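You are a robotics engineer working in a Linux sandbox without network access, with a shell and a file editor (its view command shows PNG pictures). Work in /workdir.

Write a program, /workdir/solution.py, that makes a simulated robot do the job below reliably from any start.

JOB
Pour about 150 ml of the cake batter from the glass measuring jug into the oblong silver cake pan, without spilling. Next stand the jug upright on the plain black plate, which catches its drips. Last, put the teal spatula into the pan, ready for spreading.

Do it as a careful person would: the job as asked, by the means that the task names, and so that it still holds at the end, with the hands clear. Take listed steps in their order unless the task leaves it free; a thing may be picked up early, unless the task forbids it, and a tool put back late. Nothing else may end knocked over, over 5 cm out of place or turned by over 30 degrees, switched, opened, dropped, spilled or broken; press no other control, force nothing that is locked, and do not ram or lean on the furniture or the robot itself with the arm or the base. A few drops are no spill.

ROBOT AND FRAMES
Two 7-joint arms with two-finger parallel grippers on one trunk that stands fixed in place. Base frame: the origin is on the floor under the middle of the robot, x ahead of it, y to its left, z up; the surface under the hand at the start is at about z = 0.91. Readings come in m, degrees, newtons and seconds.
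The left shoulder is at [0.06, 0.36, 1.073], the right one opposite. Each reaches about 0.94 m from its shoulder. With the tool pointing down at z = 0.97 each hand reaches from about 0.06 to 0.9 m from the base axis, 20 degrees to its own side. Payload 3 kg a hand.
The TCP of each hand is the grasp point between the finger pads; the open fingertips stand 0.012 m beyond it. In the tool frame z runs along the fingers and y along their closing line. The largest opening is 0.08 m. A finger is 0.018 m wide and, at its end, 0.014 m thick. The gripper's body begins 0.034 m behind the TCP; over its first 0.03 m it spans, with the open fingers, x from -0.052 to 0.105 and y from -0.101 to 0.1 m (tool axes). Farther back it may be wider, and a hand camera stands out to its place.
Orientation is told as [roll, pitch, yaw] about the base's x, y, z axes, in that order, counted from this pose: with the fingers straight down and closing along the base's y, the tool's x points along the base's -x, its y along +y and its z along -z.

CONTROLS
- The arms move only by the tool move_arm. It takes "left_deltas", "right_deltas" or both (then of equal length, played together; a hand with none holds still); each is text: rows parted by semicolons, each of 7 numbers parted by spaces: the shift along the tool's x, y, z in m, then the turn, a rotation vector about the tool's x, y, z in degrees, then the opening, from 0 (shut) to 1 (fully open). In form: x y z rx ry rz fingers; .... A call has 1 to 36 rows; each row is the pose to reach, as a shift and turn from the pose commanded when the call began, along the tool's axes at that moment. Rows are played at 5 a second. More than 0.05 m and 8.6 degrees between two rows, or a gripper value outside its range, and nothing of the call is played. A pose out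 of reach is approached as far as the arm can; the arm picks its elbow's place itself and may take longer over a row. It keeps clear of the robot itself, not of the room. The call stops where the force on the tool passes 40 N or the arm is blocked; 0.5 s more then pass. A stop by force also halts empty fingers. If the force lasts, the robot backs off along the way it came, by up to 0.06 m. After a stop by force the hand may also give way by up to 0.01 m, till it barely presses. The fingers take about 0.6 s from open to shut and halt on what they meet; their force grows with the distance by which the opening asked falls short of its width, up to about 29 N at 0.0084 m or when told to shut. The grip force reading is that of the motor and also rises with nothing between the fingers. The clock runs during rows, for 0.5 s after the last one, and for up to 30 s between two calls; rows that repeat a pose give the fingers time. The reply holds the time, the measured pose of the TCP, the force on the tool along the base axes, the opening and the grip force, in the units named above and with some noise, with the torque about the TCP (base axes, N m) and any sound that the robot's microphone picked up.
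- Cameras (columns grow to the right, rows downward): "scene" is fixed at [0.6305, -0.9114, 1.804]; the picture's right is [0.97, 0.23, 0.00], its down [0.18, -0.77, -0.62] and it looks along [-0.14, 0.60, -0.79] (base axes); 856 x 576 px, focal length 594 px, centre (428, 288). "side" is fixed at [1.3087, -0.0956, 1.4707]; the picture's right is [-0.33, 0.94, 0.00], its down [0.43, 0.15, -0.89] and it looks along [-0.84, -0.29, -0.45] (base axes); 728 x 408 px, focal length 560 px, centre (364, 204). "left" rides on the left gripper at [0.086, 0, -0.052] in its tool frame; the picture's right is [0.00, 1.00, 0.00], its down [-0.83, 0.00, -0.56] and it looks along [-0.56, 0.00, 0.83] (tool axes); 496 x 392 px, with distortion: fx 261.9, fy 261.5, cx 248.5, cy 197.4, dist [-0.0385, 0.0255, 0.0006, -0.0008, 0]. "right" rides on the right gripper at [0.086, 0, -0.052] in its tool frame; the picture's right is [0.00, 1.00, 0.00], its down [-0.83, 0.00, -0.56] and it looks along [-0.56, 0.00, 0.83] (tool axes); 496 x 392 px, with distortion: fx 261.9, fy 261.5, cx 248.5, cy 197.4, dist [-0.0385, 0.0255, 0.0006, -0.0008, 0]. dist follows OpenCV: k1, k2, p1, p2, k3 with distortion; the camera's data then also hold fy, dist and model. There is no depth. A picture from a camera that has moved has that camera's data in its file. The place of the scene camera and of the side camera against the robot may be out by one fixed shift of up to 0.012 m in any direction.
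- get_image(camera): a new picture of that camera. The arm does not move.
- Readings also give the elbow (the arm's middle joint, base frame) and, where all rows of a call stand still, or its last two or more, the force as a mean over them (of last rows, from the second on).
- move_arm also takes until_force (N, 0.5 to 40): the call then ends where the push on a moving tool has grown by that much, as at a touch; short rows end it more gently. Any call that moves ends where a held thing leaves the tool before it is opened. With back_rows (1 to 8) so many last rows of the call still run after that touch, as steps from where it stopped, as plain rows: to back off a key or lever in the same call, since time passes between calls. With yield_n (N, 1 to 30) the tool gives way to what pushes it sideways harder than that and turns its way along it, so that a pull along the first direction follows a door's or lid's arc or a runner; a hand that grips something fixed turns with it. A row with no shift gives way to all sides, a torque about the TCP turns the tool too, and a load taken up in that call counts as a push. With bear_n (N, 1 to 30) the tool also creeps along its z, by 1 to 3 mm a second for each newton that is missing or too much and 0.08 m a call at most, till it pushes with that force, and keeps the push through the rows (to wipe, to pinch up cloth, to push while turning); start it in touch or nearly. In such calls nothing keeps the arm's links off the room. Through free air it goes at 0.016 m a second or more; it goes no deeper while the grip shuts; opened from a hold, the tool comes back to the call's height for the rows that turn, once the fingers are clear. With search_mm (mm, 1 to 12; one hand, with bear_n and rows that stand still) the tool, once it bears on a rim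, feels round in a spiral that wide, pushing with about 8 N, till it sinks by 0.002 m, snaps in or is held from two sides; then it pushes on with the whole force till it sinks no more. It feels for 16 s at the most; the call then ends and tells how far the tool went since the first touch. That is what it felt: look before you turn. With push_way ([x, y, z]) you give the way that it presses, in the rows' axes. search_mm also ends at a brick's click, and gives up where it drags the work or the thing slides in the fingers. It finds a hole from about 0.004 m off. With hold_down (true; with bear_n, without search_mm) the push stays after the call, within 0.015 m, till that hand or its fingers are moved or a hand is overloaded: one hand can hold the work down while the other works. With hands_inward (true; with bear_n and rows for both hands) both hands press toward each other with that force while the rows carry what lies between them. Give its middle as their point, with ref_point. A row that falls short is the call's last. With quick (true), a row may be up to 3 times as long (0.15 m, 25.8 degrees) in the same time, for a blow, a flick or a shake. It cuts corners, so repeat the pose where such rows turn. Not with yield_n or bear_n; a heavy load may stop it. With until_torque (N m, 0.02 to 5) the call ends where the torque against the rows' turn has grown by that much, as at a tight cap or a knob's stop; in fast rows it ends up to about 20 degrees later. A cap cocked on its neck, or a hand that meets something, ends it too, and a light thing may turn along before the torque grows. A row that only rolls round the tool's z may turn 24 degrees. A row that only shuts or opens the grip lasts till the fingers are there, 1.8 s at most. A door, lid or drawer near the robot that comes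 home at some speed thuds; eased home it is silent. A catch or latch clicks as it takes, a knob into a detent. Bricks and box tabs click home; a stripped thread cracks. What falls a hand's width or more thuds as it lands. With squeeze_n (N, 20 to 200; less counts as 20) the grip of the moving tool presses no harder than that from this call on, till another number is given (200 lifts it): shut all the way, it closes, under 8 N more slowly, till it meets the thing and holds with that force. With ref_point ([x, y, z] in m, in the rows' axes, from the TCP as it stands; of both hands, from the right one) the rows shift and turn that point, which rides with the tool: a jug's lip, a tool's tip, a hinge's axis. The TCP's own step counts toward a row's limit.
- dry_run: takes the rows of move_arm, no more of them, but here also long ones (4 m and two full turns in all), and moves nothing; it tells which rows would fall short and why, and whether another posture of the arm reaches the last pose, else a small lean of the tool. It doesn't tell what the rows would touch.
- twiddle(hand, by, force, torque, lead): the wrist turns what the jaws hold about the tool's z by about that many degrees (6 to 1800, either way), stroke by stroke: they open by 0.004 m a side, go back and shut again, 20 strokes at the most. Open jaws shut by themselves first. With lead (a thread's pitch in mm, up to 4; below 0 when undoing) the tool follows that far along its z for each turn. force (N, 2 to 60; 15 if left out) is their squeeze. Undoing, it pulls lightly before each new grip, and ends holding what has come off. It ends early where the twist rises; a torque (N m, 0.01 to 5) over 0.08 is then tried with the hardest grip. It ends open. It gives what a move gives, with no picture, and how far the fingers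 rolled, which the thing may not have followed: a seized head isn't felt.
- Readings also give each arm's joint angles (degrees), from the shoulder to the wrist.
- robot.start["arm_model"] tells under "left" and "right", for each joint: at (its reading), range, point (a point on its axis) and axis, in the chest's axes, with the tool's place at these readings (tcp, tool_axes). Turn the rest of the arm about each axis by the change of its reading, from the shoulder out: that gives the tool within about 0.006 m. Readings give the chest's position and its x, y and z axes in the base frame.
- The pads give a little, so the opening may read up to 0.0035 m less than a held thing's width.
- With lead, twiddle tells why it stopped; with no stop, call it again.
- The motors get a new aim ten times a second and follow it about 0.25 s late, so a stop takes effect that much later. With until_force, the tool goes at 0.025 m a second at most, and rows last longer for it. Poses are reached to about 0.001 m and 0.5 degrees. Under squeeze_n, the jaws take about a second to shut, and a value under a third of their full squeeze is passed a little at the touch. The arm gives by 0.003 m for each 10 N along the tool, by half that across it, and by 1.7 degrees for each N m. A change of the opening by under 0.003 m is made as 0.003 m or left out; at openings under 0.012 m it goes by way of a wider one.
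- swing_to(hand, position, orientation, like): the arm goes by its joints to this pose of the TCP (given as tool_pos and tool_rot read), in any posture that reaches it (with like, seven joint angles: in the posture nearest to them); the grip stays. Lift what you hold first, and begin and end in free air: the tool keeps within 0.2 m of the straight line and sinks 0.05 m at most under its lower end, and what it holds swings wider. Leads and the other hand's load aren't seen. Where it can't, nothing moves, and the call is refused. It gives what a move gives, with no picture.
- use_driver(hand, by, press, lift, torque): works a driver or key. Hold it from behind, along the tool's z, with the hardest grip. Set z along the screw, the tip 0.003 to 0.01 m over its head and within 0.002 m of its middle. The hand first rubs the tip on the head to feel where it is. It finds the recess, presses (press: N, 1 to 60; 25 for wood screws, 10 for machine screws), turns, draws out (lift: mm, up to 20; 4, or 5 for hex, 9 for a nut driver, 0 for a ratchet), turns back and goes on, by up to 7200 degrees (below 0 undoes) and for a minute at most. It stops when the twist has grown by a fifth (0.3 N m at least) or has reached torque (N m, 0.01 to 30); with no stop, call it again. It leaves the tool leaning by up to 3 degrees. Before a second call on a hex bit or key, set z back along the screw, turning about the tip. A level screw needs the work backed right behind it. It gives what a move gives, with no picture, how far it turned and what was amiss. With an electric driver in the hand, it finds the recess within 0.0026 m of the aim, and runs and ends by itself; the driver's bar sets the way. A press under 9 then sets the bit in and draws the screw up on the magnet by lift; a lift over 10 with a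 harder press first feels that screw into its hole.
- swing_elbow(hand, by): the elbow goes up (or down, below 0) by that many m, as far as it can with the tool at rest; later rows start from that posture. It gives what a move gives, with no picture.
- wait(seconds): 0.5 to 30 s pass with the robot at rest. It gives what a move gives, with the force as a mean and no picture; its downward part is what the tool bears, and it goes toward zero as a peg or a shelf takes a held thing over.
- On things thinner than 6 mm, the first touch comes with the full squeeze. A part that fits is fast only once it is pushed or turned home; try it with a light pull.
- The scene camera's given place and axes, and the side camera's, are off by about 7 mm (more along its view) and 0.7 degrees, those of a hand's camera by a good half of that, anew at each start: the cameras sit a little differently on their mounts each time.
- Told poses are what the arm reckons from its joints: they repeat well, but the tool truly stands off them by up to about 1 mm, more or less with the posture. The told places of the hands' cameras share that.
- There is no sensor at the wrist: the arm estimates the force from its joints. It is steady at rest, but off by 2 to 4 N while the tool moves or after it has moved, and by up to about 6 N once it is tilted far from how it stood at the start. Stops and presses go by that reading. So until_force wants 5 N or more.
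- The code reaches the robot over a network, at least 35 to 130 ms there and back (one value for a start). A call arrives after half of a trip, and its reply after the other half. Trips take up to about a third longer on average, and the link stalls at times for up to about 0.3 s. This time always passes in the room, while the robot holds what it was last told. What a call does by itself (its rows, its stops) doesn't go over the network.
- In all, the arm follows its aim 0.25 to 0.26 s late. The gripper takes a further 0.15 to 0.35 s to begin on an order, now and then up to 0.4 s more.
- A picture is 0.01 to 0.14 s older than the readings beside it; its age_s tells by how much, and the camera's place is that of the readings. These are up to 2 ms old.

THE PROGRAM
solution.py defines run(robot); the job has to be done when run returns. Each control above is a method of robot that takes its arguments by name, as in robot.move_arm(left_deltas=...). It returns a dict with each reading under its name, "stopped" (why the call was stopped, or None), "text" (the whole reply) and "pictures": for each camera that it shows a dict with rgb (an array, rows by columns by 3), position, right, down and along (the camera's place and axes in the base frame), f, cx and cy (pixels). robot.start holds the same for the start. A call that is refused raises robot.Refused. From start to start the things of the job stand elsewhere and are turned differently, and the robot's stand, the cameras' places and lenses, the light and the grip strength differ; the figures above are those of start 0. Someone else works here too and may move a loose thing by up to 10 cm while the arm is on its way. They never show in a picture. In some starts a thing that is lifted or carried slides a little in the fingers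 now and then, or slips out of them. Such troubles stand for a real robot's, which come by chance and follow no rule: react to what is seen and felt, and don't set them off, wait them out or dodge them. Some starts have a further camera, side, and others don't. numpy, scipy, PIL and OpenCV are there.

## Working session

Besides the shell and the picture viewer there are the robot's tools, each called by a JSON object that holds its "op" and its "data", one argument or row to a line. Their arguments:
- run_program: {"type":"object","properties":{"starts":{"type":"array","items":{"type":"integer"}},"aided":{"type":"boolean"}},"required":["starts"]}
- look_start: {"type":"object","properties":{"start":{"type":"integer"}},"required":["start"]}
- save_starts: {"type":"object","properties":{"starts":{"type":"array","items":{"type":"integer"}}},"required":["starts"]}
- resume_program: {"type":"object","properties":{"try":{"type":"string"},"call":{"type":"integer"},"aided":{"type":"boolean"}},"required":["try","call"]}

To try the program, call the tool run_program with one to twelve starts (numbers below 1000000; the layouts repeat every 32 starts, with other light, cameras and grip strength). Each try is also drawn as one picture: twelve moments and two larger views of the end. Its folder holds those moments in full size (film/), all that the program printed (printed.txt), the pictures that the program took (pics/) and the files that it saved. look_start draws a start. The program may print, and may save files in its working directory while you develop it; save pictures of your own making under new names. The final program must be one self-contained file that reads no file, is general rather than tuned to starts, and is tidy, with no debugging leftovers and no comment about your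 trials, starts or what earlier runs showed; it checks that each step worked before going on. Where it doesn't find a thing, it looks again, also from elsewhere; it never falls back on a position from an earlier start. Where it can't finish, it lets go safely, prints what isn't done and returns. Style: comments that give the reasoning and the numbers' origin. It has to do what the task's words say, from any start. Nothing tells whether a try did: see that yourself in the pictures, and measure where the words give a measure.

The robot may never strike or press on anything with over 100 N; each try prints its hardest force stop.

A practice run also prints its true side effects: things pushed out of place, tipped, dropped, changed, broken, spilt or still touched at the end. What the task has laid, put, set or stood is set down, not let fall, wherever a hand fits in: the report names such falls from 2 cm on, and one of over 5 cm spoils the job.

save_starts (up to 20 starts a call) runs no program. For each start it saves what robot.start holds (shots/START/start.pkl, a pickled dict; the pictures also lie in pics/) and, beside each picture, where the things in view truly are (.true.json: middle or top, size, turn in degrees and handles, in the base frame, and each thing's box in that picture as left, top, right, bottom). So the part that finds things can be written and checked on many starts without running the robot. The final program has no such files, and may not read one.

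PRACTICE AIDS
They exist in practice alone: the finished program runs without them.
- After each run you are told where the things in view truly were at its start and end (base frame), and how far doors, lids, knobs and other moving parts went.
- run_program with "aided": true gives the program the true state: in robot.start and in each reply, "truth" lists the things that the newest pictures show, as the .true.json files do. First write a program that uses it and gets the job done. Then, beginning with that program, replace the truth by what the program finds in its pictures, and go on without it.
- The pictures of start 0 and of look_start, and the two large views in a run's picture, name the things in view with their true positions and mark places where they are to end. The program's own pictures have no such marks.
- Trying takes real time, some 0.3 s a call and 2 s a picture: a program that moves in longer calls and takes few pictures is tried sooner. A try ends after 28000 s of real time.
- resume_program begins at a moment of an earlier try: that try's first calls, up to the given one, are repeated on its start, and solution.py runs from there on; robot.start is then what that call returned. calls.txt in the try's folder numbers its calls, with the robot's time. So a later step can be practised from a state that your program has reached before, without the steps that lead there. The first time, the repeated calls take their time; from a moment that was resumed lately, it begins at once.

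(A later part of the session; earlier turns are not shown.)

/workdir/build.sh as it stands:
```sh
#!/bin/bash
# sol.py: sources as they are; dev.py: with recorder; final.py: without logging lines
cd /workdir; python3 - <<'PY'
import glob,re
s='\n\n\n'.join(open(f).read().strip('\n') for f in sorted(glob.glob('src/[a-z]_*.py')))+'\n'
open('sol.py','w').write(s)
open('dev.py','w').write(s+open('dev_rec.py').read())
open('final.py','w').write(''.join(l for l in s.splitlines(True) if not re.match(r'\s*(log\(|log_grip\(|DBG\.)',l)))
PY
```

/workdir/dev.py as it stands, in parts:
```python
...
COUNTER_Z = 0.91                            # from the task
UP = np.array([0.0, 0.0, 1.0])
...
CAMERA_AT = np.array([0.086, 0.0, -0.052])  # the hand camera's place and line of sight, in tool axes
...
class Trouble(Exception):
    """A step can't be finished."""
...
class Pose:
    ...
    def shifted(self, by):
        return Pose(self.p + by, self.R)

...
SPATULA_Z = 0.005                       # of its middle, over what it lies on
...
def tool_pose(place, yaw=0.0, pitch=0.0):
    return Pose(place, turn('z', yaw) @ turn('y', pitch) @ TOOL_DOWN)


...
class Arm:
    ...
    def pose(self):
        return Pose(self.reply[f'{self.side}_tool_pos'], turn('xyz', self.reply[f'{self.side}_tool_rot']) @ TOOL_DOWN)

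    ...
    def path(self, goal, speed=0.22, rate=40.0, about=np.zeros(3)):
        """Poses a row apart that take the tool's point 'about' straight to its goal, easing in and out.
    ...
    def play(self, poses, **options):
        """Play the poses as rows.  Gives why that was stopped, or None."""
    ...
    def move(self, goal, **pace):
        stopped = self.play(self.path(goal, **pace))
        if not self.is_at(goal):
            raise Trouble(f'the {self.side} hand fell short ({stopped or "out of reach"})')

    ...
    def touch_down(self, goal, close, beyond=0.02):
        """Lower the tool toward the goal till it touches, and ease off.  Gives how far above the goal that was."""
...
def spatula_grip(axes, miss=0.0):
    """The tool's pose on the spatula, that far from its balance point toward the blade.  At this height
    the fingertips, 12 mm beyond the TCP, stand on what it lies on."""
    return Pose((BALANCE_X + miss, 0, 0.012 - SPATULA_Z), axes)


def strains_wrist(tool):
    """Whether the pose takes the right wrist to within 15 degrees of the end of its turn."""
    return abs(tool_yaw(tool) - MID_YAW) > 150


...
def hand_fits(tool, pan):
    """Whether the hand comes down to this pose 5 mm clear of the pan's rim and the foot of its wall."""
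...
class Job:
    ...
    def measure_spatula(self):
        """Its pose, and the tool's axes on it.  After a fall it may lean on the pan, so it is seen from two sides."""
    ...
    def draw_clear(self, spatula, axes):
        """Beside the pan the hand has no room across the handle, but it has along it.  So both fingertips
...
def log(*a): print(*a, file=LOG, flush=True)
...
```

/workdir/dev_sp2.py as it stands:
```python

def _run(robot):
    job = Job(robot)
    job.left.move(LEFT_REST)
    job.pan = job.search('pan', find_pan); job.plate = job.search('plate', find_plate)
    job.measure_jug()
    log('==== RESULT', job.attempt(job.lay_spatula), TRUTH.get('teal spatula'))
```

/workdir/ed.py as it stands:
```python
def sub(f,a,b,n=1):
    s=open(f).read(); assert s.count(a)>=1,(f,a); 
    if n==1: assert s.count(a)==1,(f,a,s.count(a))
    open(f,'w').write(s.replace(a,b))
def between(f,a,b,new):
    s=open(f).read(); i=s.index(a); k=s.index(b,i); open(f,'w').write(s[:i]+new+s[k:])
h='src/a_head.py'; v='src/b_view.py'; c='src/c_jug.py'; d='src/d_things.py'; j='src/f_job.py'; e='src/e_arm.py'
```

{"op": "run_program", "data": {
  "starts": [27],
  "aided": true
}}

```text
start 27: the program ran to its end; ended at 142 s after 99 calls; force stops 6, the hardest at 40 N; side effects: none; picture: runs/035_start27/film.png
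truly, at the start (base frame, m): glass measuring jug middle [0.504, -0.446, 0.965], turned 72.0 degrees; oblong cake pan middle [0.615, -0.132, 0.953], turned 93.0 degrees; side plate middle [0.853, -0.425, 0.92], turned -100.0 degrees; teal spatula middle [0.364, -0.214, 0.915], turned -90.0 degrees; hand mixer speed slider middle [0.405, -0.642, 1.065], slid to 0.0 (shut 0.0, open 0.012); beater eject button middle [0.374, -0.645, 1.064], slid to -0.0 (shut 0.0, open 0.004); hand mixer middle [0.37, -0.654, 0.985], turned 95.0 degrees; measuring spoon middle [0.466, -0.728, 0.929], turned -65.0 degrees; ornate teaspoon middle [0.455, -0.791, 0.931], turned -25.0 degrees; large measuring cup middle [0.574, -0.753, 0.942], turned 61.0 degrees; leaf-patterned plate middle [0.536, -0.772, 0.922], turned 100.0 degrees; steel beater middle [0.455, -0.778, 0.942], turned 11.0 degrees; clear bowl cover middle [0.69, -0.841, 1.142], turned 90.0 degrees
truly, at the end (base frame, m): glass measuring jug middle [0.504, -0.446, 0.965], turned 72.0 degrees; oblong cake pan middle [0.615, -0.132, 0.953], turned 93.0 degrees; side plate middle [0.853, -0.425, 0.92], turned -100.0 degrees; teal spatula middle [0.37, -0.255, 0.915], turned -91.0 degrees; top peninsula drawer middle [0.567, -0.285, 0.777], slid to 0.0 (shut 0.0, open 0.475); hand mixer speed slider middle [0.405, -0.642, 1.065], slid to 0.0 (shut 0.0, open 0.012); beater eject button middle [0.374, -0.645, 1.064], slid to -0.0 (shut 0.0, open 0.004); hand mixer middle [0.37, -0.654, 0.985], turned 95.0 degrees; far left burner knob middle [0.485, 0.369, 0.926], turned to 0.0 degrees (shut 0.0, open 200.0); far right burner knob middle [0.583, 0.369, 0.926], turned to 0.0 degrees (shut 0.0, open 200.0); oven temperature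 dial middle [0.305, 0.058, 0.81], turned to 0.0 degrees (shut 0.0, open 260.0)
truly, parts that move: hand mixer speed slider slides from 0 (shut) to 12 (open) mm: 0 at the start, 0 to 0 on the way, 0 at the end; beater eject button slides from 0 (shut) to 4 (open) mm: -0 at the start, -0 to -0 on the way, -0 at the end; far left burner knob turns from 0 (shut) to 200 (open) degrees: 0 at the start, 0 to 0 on the way, 0 at the end; far right burner knob turns from 0 (shut) to 200 (open) degrees: 0 at the start, 0 to 0 on the way, 0 at the end; top peninsula drawer slides from 0 (shut) to 475 (open) mm: 0 at the start, 0 to 0 on the way, 0 at the end; oven temperature dial turns from 0 (shut) to 260 (open) degrees: 0 at the start, 0 to 0 on the way, 0 at the end; second peninsula drawer slides from 0 (shut) to 475 (open) mm: 0 at the start, 0 to 0 on the way, 0 at the end
```

```bash
cd /workdir && grep -v "touch" runs/035_start27/log.txt | cut -c1-220
```

```text
  STOP right 12.3 stopped in row 8 (right hand): the force on the tool passed its limit at 40 N (the readings are from after the stop); the commanded pose is now the measured one {'bear_n': 8} [ 0.3646 -0.2707  0.9305] 0
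x 0.025 F 8 shift 0.05 h -0.6 dz -1.5 [-1.0, -0.8, 3.8] moved [22.  2.  0.] yaw -89.99999999999999 tilt 1
x 0.025 F 8 shift -0.05 h -1.0 dz -2.6 [0.0, -6.2, 7.3] moved [-38.   0.   0.] yaw -91.0 tilt 4
x 0.025 F 16 shift 0.05 h -0.9 dz -3.0 [-3.2, 6.8, 13.9] moved [46.  2.  0.] yaw -91.0 tilt 4
  STOP right 45.2 stopped in row 3 (right hand): the force on the tool passed its limit at 40 N (the readings are from after the stop); the commanded pose is now the measured one {'bear_n': 16} [ 0.367  -0.2662  0.9307] 
x 0.025 F 16 shift -0.05 h -1.2 dz -1.3 [-1.3, -1.3, 2.7] moved [0. 0. 0.] yaw -91.0 tilt 1
  STOP right 55.5 stopped in row 4 (right hand): the force on the tool passed its limit at 40 N (the readings are from after the stop); the commanded pose is now the measured one {'bear_n': 8} [ 0.3678 -0.1931  0.9309] 0
x -0.06 F 8 shift 0.05 h -1.1 dz -1.1 [-0.1, -0.7, 3.5] moved [-0.  1.  0.] yaw -91.0 tilt 1
  STOP right 66.2 stopped in row 6 (right hand): the force on the tool passed its limit at 40 N (the readings are from after the stop); the commanded pose is now the measured one {'bear_n': 8} [ 0.3695 -0.1633  0.9309] 0
x -0.06 F 8 shift -0.05 h -0.6 dz -1.1 [-0.1, -2.7, 2.2] moved [-4. -0.  0.] yaw -91.0 tilt 1
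  STOP right 76.9 stopped in row 7 (right hand): the force on the tool passed its limit at 40 N (the readings are from after the stop); the commanded pose is now the measured one {'bear_n': 16} [ 0.3703 -0.201   0.9302] 
x -0.06 F 16 shift 0.05 h -0.6 dz -1.8 [-2.4, -1.7, 3.6] moved [15.  1.  0.] yaw -91.0 tilt 1
  STOP right 87.0 stopped in row 3 (right hand): the force on the tool passed its limit at 40 N (the readings are from after the stop); the commanded pose is now the measured one {'bear_n': 16} [ 0.3701 -0.1933  0.9314] 
x -0.06 F 16 shift -0.05 h -0.8 dz -0.6 [-1.2, -2.1, 1.7] moved [-0.  1.  0.] yaw -91.0 tilt 1
x -0.18 F 0 shift 0.07 h 0.4 dz 1.1 [0.5, 0.0, 0.4] moved [60. -1.  0.] yaw -91.0 tilt 1
x 0.18 F 0 shift -0.07 h 0.4 dz 1.5 [-0.3, -3.0, 1.0] moved [-60.   1.   0.] yaw -91.0 tilt 1
x -0.18 F 0 shift 0.07 h 0.5 dz 1.5 [0.0, 0.7, 1.4] moved [60.  1.  0.] yaw -91.0 tilt 1
x 0.18 F 0 shift -0.07 h 0.4 dz 1.6 [-0.6, -2.1, 1.4] moved [-60.  -1.   0.] yaw -91.0 tilt 1
```

```bash
cd /workdir && cat > fix4.py <<'EOF'
from ed import *
between(j,"    def draw_clear(self, spatula, axes):","        # A lean of 7 degrees lifts",'''    def push_clear(self, spatula, shift):
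        """Beside the pan the hand has no room across the handle, but it has along it.  So the shut fingers
        push the spatula by one end, that far along its length."""
        way = np.sign(shift) * spatula.R[:, 0]
        # The fingers come down 10 mm off its end, with the camera on the side away from the pan.
        spot = spatula.p - 0.18 * way + (0.012 - SPATULA_Z) * UP
        tool = max((tool_pose(spot, spatula.yaw + side) for side in (-90, 90)),
                   key=lambda tool: np.linalg.norm(tool(CAMERA_AT) - self.pan.p) - strains_wrist(tool))
        if not hand_fits(tool, self.pan):
            raise Trouble('there is no room for the hand beside the pan')
        self.right.opening = 0.0
        self.right.move(tool.shifted(0.15 * UP))
        self.right.move(tool.shifted(0.02 * UP), speed=0.1)
        if self.right.touch_down(tool, 0.002, beyond=0.003) > 0.004:
            raise Trouble('something lies at the end of the spatula')
        self.right.play(self.right.path(self.right.pose.shifted((abs(shift) + 0.01) * way), speed=0.025), until_force=10)
        log('  pushed', shift, self.right.pose.p - tool.p)
        self.right.move(self.right.pose.shifted(0.1 * UP - 0.005 * way), speed=0.1)

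    def take_spatula(self):
        """Close the fingers on the handle, as near its balance point as the pan leaves room for the hand."""
        spatula, axes = self.measure_spatula()
        room = min((miss for miss in np.arange(-50, 51) / 100 if hand_fits(spatula @ spatula_grip(axes, miss), self.pan)),
                   key=abs)
        # Within 15 mm of that point it stays level in the fingers.  Else it is first moved, with 15 mm to spare.
        if abs(room) > 0.015 and spatula.p[2] < COUNTER_Z + 0.01:
            self.push_clear(spatula, room + 0.015 * np.sign(room))
            spatula, axes = self.measure_spatula()
''')
EOF
python3 fix4.py && ./build.sh && awk 'length>120' final.py; cat dev.py dev_sp2.py > solution.py
```

```text
        self.right.play(self.right.path(self.right.pose.shifted((abs(shift) + 0.01) * way), speed=0.025), until_force=10)
        room = min((miss for miss in np.arange(-50, 51) / 100 if hand_fits(spatula @ spatula_grip(axes, miss), self.pan)),
```

{"op": "run_program", "data": {
  "starts": [59,50],
  "aided": true
}}

```text
start 59: the program ran to its end; ended at 99 s after 72 calls; force stops 0; side effects: none; picture: runs/036_start59/film.png
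truly, at the start (base frame, m): glass measuring jug middle [0.504, -0.446, 0.965], turned 72.0 degrees; oblong cake pan middle [0.615, -0.132, 0.953], turned 93.0 degrees; side plate middle [0.853, -0.425, 0.92], turned -100.0 degrees; teal spatula middle [0.364, -0.214, 0.915], turned -90.0 degrees; hand mixer speed slider middle [0.405, -0.642, 1.065], slid to 0.0 (shut 0.0, open 0.012); beater eject button middle [0.374, -0.645, 1.064], slid to -0.0 (shut 0.0, open 0.004); hand mixer middle [0.37, -0.654, 0.985], turned 95.0 degrees; milk pan middle [0.689, 0.165, 0.973], turned -135.0 degrees
truly, at the end (base frame, m): glass measuring jug middle [0.504, -0.446, 0.965], turned 72.0 degrees; oblong cake pan middle [0.615, -0.13, 0.953], turned 93.0 degrees; side plate middle [0.853, -0.425, 0.92], turned -100.0 degrees; teal spatula middle [0.612, -0.122, 0.933], turned -153.0 degrees; far left burner knob middle [0.485, 0.369, 0.926], turned to 0.0 degrees (shut 0.0, open 200.0); far right burner knob middle [0.583, 0.369, 0.926], turned to 0.0 degrees (shut 0.0, open 200.0)
truly, parts that move: hand mixer speed slider slides from 0 (shut) to 12 (open) mm: 0 at the start, 0 to 0 on the way, 0 at the end; beater eject button slides from 0 (shut) to 4 (open) mm: -0 at the start, -0 to -0 on the way, -0 at the end; far left burner knob turns from 0 (shut) to 200 (open) degrees: 0 at the start, 0 to 0 on the way, 0 at the end; far right burner knob turns from 0 (shut) to 200 (open) degrees: 0 at the start, 0 to 0 on the way, 0 at the end; oven temperature dial turns from 0 (shut) to 260 (open) degrees: 0 at the start, 0 to 0 on the way, 0 at the end; top peninsula drawer slides from 0 (shut) to 475 (open) mm: 0 at the start, 0 to 0 on the way, 0 at the end

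start 50: the program ran to its end; ended at 94 s after 71 calls; force stops 0; side effects: none; picture: runs/036_start50/film.png
truly, at the start (base frame, m): glass measuring jug middle [0.577, -0.456, 0.965], turned -45.0 degrees; oblong cake pan middle [0.615, -0.132, 0.953], turned 93.0 degrees; side plate middle [0.853, -0.438, 0.92], turned 129.0 degrees; teal spatula middle [0.364, -0.307, 0.915], turned 87.0 degrees; hand mixer speed slider middle [0.405, -0.642, 1.065], slid to 0.0 (shut 0.0, open 0.012); beater eject button middle [0.374, -0.645, 1.064], slid to -0.0 (shut 0.0, open 0.004); hand mixer middle [0.37, -0.654, 0.985], turned 95.0 degrees; measuring spoon middle [0.466, -0.728, 0.929], turned -65.0 degrees; ornate teaspoon middle [0.455, -0.791, 0.931], turned -25.0 degrees; large measuring cup middle [0.574, -0.753, 0.942], turned 61.0 degrees; leaf-patterned plate middle [0.536, -0.772, 0.922], turned 100.0 degrees; stand mixer whisk middle [0.69, -0.847, 1.314], turned to 0.0 degrees (shut 0.0, open 360.0); steel beater middle [0.455, -0.778, 0.942], turned 11.0 degrees
truly, at the end (base frame, m): glass measuring jug middle [0.577, -0.456, 0.965], turned -45.0 degrees; oblong cake pan middle [0.615, -0.132, 0.953], turned 93.0 degrees; side plate middle [0.853, -0.438, 0.92], turned 129.0 degrees; teal spatula middle [0.62, -0.141, 0.933], turned 160.0 degrees
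truly, parts that move: hand mixer speed slider slides from 0 (shut) to 12 (open) mm: 0 at the start, 0 to 0 on the way, 0 at the end; beater eject button slides from 0 (shut) to 4 (open) mm: -0 at the start, -0 to -0 on the way, -0 at the end; stand mixer whisk turns from 0 (shut) to 360 (open) degrees: 0 at the start, 0 to 0 on the way, 0 at the end; far right burner knob turns from 0 (shut) to 200 (open) degrees: 0 at the start, 0 to 0 on the way, 0 at the end; top peninsula drawer slides from 0 (shut) to 475 (open) mm: 0 at the start, 0 to 0 on the way, 0 at the end; second peninsula drawer slides from 0 (shut) to 475 (open) mm: 0 at the start, 0 to 0 on the way, 0 at the end
```

```bash
cd /workdir && for s in 59 50; do cut -c1-220 runs/036_start$s/log.txt; echo; done
```

```text
jug [-0.4 1.3 yaw -0.6] match 0.61 V 264 misfit 0.21 [ 2.3  0.6 -6.2  0.3 -2.1  3.2]
pan [0.4 1.2 yaw 0.2] right camera V 150.1
in pan? [-1.0 -2.0 yaw -0.0 z 0 tilt 0/1]
spatula [3.7 -2.0 yaw -0.0 z 15 tilt 0/1] ['[-0.1 0.1 yaw -0.0 z 0 tilt 0/1]', '[2.0 0.0 yaw -0.0 z 15 tilt 0/1]'] [-0.6 -0.2 yaw -0.0 z -1 tilt 0/1] [0.63 0.96]
  touch 0.5 [-1.8, 0.8, 1.5]
  pushed 0.085 [ 0.00030319 -0.09471286  0.0012    ]
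spatula [-1.0 0.0 yaw -0.0 z 0 tilt 0/1] ['[0.0 0.0 yaw -0.0 z 0 tilt 0/1]', '[2.0 0.1 yaw -0.0 z 15 tilt 0/1]'] [-0.5 -0.2 yaw -0.0 z -1 tilt 0/1] [0.6  0.94]
  pre-grasp [0.025 0.    0.007] 0 [-0.5 0.8 yaw -0.0 z 0 tilt 0/1] [0.52 1.  ]
  touch 0.3 [-0.6, -0.5, 1.8]
closed on spatula 0.013 [ 0.3638 -0.3256  0.9233]
left [0.4829 0.0267 1.2888] [-3.8 1.1 yaw 0.0] (np.float64(0.71), np.float64(0.82)) true-in-hand [ 6. -1. -9.] tilt 8 w 0.0128
  touch 14.9 [0.8, -0.8, 6.1]
  touch 16.1 [0.0, -0.2, 5.0]
set down spatula [ 1.  -0.1 17.2] 0.2 [2.7, 1.2, 4.2]
pan [0.1 0.7 yaw -0.1] right camera V 1.1
in pan? [-0.0 0.3 yaw -0.0 z 12 tilt 0/1]
==== RESULT True {'name': 'teal spatula', 'centre': [0.612, -0.122, 0.933], 'size': [0.311, 0.058, 0.011], 'yaw': -153.0, 'tilt': 1, 'foot_top_z': [0.927, 0.94]}

jug [0.1 -0.3 yaw -1.1] match 0.66 V 255 misfit 0.19 [ 3.2  4.8  8.   0.4  2.8 -4.5]
pan [-0.1 1.4 yaw 0.2] right camera V 142.4
in pan? [-0.9 0.3 yaw -1.0 z 0 tilt 0/1]
spatula [-0.9 1.3 yaw -1.0 z 0 tilt 0/1] ['[-0.9 1.3 yaw -1.0 z 0 tilt 0/1]', '[0.1 0.3 yaw -1.0 z 0 tilt 0/1]'] [-0.4 0.6 yaw -1.0 z -1 tilt 0/1] [0.58 0.98]
  touch 0.1 [-1.7, -1.9, 2.2]
  pushed -0.035 [-0.00268835 -0.0445677   0.0009    ]
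spatula [-0.9 1.3 yaw 0.0 z 0 tilt 0/1] ['[-0.9 1.3 yaw 0.0 z 0 tilt 0/1]', '[0.1 1.3 yaw 0.0 z 0 tilt 0/1]'] [-0.4 1.1 yaw 0.0 z -1 tilt 0/1] [0.54 0.99]
  pre-grasp [0.025 0.    0.007] 0 [-0.4 0.1 yaw 0.0 z 0 tilt 0/1] [0.59 0.99]
  touch 0.3 [-1.9, -0.2, 2.2]
closed on spatula 0.0137 [ 0.3622 -0.3139  0.9231]
left [0.4825 0.0266 1.2891] [4.3 8.7 yaw 0.3] (np.float64(0.68), np.float64(0.78)) true-in-hand [-1. -0. -1.] tilt 1 w 0.0137
  touch 1.2 [-1.5, 0.6, 1.7]
set down spatula [ 0.5 -0.   1.8] 0.2 [-2.3, 1.2, 0.5]
pan [-0.0 1.7 yaw 0.2] right camera V 2.3
in pan? [-0.5 1.4 yaw 0.0 z -3 tilt 0/1]
==== RESULT True {'name': 'teal spatula', 'centre': [0.62, -0.141, 0.933], 'size': [0.311, 0.058, 0.011], 'yaw': 160.0, 'tilt': 1, 'foot_top_z': [0.927, 0.94]}
```

```bash
cd /workdir && cat > fix5.py <<'EOF'
from ed import *
sub(j,'''        self.right.play(self.right.path(self.right.pose.shifted((abs(shift) + 0.01) * way), speed=0.025), until_force=10)
''','''        goal = self.right.pose.shifted((abs(shift) + 0.01) * way)
        self.right.play(self.right.path(goal, speed=0.025), until_force=10)
''')
between(j,"        room = min((miss for miss","        # A lean of 7 degrees lifts",'''        free = [miss for miss in np.arange(-50, 51) / 100 if hand_fits(spatula @ spatula_grip(axes, miss), self.pan)]
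        miss = min(free, key=abs, default=0.0)
        # Within 15 mm of that point it stays level in the fingers.  Else it is first moved, with 15 mm to spare.
        if abs(miss) > 0.015 and spatula.p[2] < COUNTER_Z + 0.01:
            self.push_clear(spatula, miss + 0.015 * np.sign(miss))
            spatula, axes = self.measure_spatula()
''')
EOF
python3 fix5.py && ./build.sh && awk 'length>120' final.py; python3 -c "import ast;ast.parse(open('final.py').read())"; sed -n '/# ---- the spatula/,$p' final.py
```

```text
    # ---- the spatula

    def measure_spatula(self):
        """Its pose, and the tool's axes on it.  After a fall it may lean on the pan, so it is seen from two sides."""
        rough = self.search('spatula', find_spatula)
        # The camera goes on the blade's side, unless the wrist can't turn so.
        axes = min(turn('z', 180) @ TOOL_DOWN, TOOL_DOWN, key=lambda R: strains_wrist(rough @ Pose(R=R)))
        self.right.opening = 0.03
        views = [self.right.look(rough((BALANCE_X, side, 0)), 0.28, tool_yaw(rough @ Pose(R=axes)), 28)
                 for side in (-0.06, 0.06)]
        fits = [find_spatula(view, rough.p[2]) for view in views]
        spatula = place_spatula(views, fits) if all(fits) else None
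        if spatula is None or not -0.01 < spatula(SPATULA_ENDS)[:, 2].min() - COUNTER_Z < 0.09:
            raise Trouble('the spatula is not where it seemed to be')
        # Within the two views' error of the counter, it lies flat on it.
        if spatula.p[2] < COUNTER_Z + 0.015:
            spatula = level_pose(*spatula.p[:2], COUNTER_Z + SPATULA_Z, spatula.yaw)
        return spatula, axes

    def push_clear(self, spatula, shift):
        """Beside the pan the hand has no room across the handle, but it has along it.  So the shut fingers
        push the spatula by one end, that far along its length."""
        way = np.sign(shift) * spatula.R[:, 0]
        # The fingers come down 10 mm off its end, with the camera on the side away from the pan.
        spot = spatula.p - 0.18 * way + (0.012 - SPATULA_Z) * UP
        tool = max((tool_pose(spot, spatula.yaw + side) for side in (-90, 90)),
                   key=lambda tool: np.linalg.norm(tool(CAMERA_AT) - self.pan.p) - strains_wrist(tool))
        if not hand_fits(tool, self.pan):
            raise Trouble('there is no room for the hand beside the pan')
        self.right.opening = 0.0
        self.right.move(tool.shifted(0.15 * UP))
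        self.right.move(tool.shifted(0.02 * UP), speed=0.1)
        if self.right.touch_down(tool, 0.002, beyond=0.003) > 0.004:
            raise Trouble('something lies at the end of the spatula')
        goal = self.right.pose.shifted((abs(shift) + 0.01) * way)
        self.right.play(self.right.path(goal, speed=0.025), until_force=10)
        self.right.move(self.right.pose.shifted(0.1 * UP - 0.005 * way), speed=0.1)

    def take_spatula(self):
        """Close the fingers on the handle, as near its balance point as the pan leaves room for the hand."""
        spatula, axes = self.measure_spatula()
        free = [miss for miss in np.arange(-50, 51) / 100 if hand_fits(spatula @ spatula_grip(axes, miss), self.pan)]
        miss = min(free, key=abs, default=0.0)
        # Within 15 mm of that point it stays level in the fingers.  Else it is first moved, with 15 mm to spare.
        if abs(miss) > 0.015 and spatula.p[2] < COUNTER_Z + 0.01:
            self.push_clear(spatula, miss + 0.015 * np.sign(miss))
            spatula, axes = self.measure_spatula()
        # A lean of 7 degrees lifts one end of the hand over the rim, should the spatula lie off-centre in the pan.
        choices = product(np.arange(-16, 4) / 100, (0, -7, 7))
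        for miss, lean in sorted(choices, key=lambda choice: abs(choice[0]) + abs(choice[1]) / 500):
            grip = spatula_grip(axes, miss)
            tool = spatula @ grip @ Pose(R=turn('x', lean))
            if hand_fits(tool, self.pan):
                break
        else:
            raise Trouble('there is no room for the hand beside the pan')
        self.right.move(tool @ Pose((0, 0, -0.1)))
        self.right.move(tool @ Pose((0, 0, -0.05)))
        seen = refit_spatula(self.right.picture(), spatula)
        # From the handle's side the fingers hide the blade, and the check is left to their closing.
        if axes[0, 0] > 0 and (seen is None or apart(seen, spatula) > MOVED):
            raise Trouble('the spatula was moved')
        self.right.move(tool @ Pose((0, 0, -0.015)), speed=0.06)
        self.right.touch_down(tool, 0.002, beyond=0.006)
        self.close_on('spatula')
        self.load, self.grip = 'spatula', grip
        self.home = self.held

    def in_pan(self):
        """The spatula's pose on the pan's floor: its blade in the batter, the hand midway between the long walls."""
        def drawback(pose):
            return abs(tool_yaw(pose @ self.grip) - self.right.yaw) + 360 * strains_wrist(pose @ self.grip)

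        poses = [level_pose(0, 0, SPATULA_Z + 0.002 - PAN_DEPTH, 180 + side * SPATULA_SLANT) for side in (-1, 1)]
        return min((self.pan @ pose.shifted((0.003, -pose(self.grip.p)[1], 0)) for pose in poses), key=drawback)

    def spatula_is_in_pan(self, yaw):
        """Look at the pan, note where it stands, and tell whether both ends of the spatula are inside its rim."""
        self.right.opening = OPEN
        view = self.right.look(self.pan.p, 0.4, yaw)
        pan = find_pan(view, self.pan) or self.search('pan', find_pan)
        self.pan = level_pose(*pan.p[:2], PAN_RIM_Z, pan.yaw)
        spatula = find_spatula(view)
        return spatula is not None and PAN_RIM.distance((pan.inverse() @ spatula)(SPATULA_ENDS)).max() < 0

    def lay_spatula(self):
        """Lay the spatula flat in the pan.  If it has fallen in, it is taken up once more and laid properly."""
        fallen, self.fallen = self.fallen, None
        if self.spatula_is_in_pan(0) and fallen != 'spatula':
            return
        self.take_spatula()
        # The blade fills the right camera's picture, so the left one makes sure of the pan.
        for yaw in LEFT_YAWS:
            self.left.aim(self.pan.p, 0.46, yaw - 15, -6)
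            goal = self.in_pan()
            for over in (self.held, goal):
                self.carry(level_pose(*over.p[:2], SPATULA_CARRY_Z, over.yaw), speed=0.16, rate=40)
            if self.confirm_pan(self.left.picture()):
                break
        else:
            raise Trouble('the pan is not where it was')
        self.carry(goal.shifted(0.025 * UP), speed=0.1)
        self.set_down(goal, too_high=0.02)
        self.left.move(LEFT_REST)
        self.right.move(self.right.pose.shifted(0.08 * UP))
        if not (self.spatula_is_in_pan(0) or self.spatula_is_in_pan(-25)):
            raise Trouble('the spatula does not lie in the pan')

    # ---- when something goes wrong

    def put_back(self):
        """Take what is held back to where it stood."""
        if self.tilt:
            self.right_jug()
        height = self.held.p[2] if apart(self.held, self.home) < 0.02 else max(self.held.p[2], CARRY_Z)
        self.carry(level_pose(*self.held.p[:2], height, self.held.yaw), speed=0.08)
        self.carry(level_pose(*self.home.p[:2], height, self.home.yaw))
        self.carry(self.home.shifted(0.015 * UP), speed=0.08)
        self.set_down(self.home)

    def recover(self):
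        """Leave the right hand empty, open and well above everything."""
        self.left.play(self.left.path(LEFT_REST))
        if self.load is None and self.right.pose.p[2] < 1.1:
            self.let_go(0.04)
        elif self.load is not None:
            try:
                self.put_back()
            except (Trouble, self.robot.Refused):
                if self.load is not None:
                    self.set_down(level_pose(*self.held.p[:2], COUNTER_Z, self.held.yaw))
        self.tilt = 0.0
        self.right.play(self.right.path(self.right.pose.shifted(np.clip(1.2 - self.right.pose.p[2], 0, 0.15) * UP)))
        self.overviews.append(self.overviews.pop(0))

    def attempt(self, step):
        """Give the step six tries, each with a fresh look from another place."""
        for _ in range(6):
            try:
                step()
                return True
            except (Trouble, self.robot.Refused, ValueError) as trouble:    # the last: a fit has broken down
                print(f'Trouble: {trouble}.')
                self.recover()
        return False


def run(robot):
    job = Job(robot)
    steps = [('pouring the batter', job.pour), ('standing the jug on the plate', job.stand_jug),
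             ('putting the spatula into the pan', job.lay_spatula)]
    while steps and job.attempt(steps[0][1]):
        steps.pop(0)
    print(f'Not done: {"; ".join(name for name, _ in steps)}.' if steps else 'All done.')
```

```bash
cd /workdir && cp final.py solution.py && cp final.py final_037.py && md5sum solution.py
```

```text
1a36b55207ee91fe8e266dd09ccd3b29  solution.py
```

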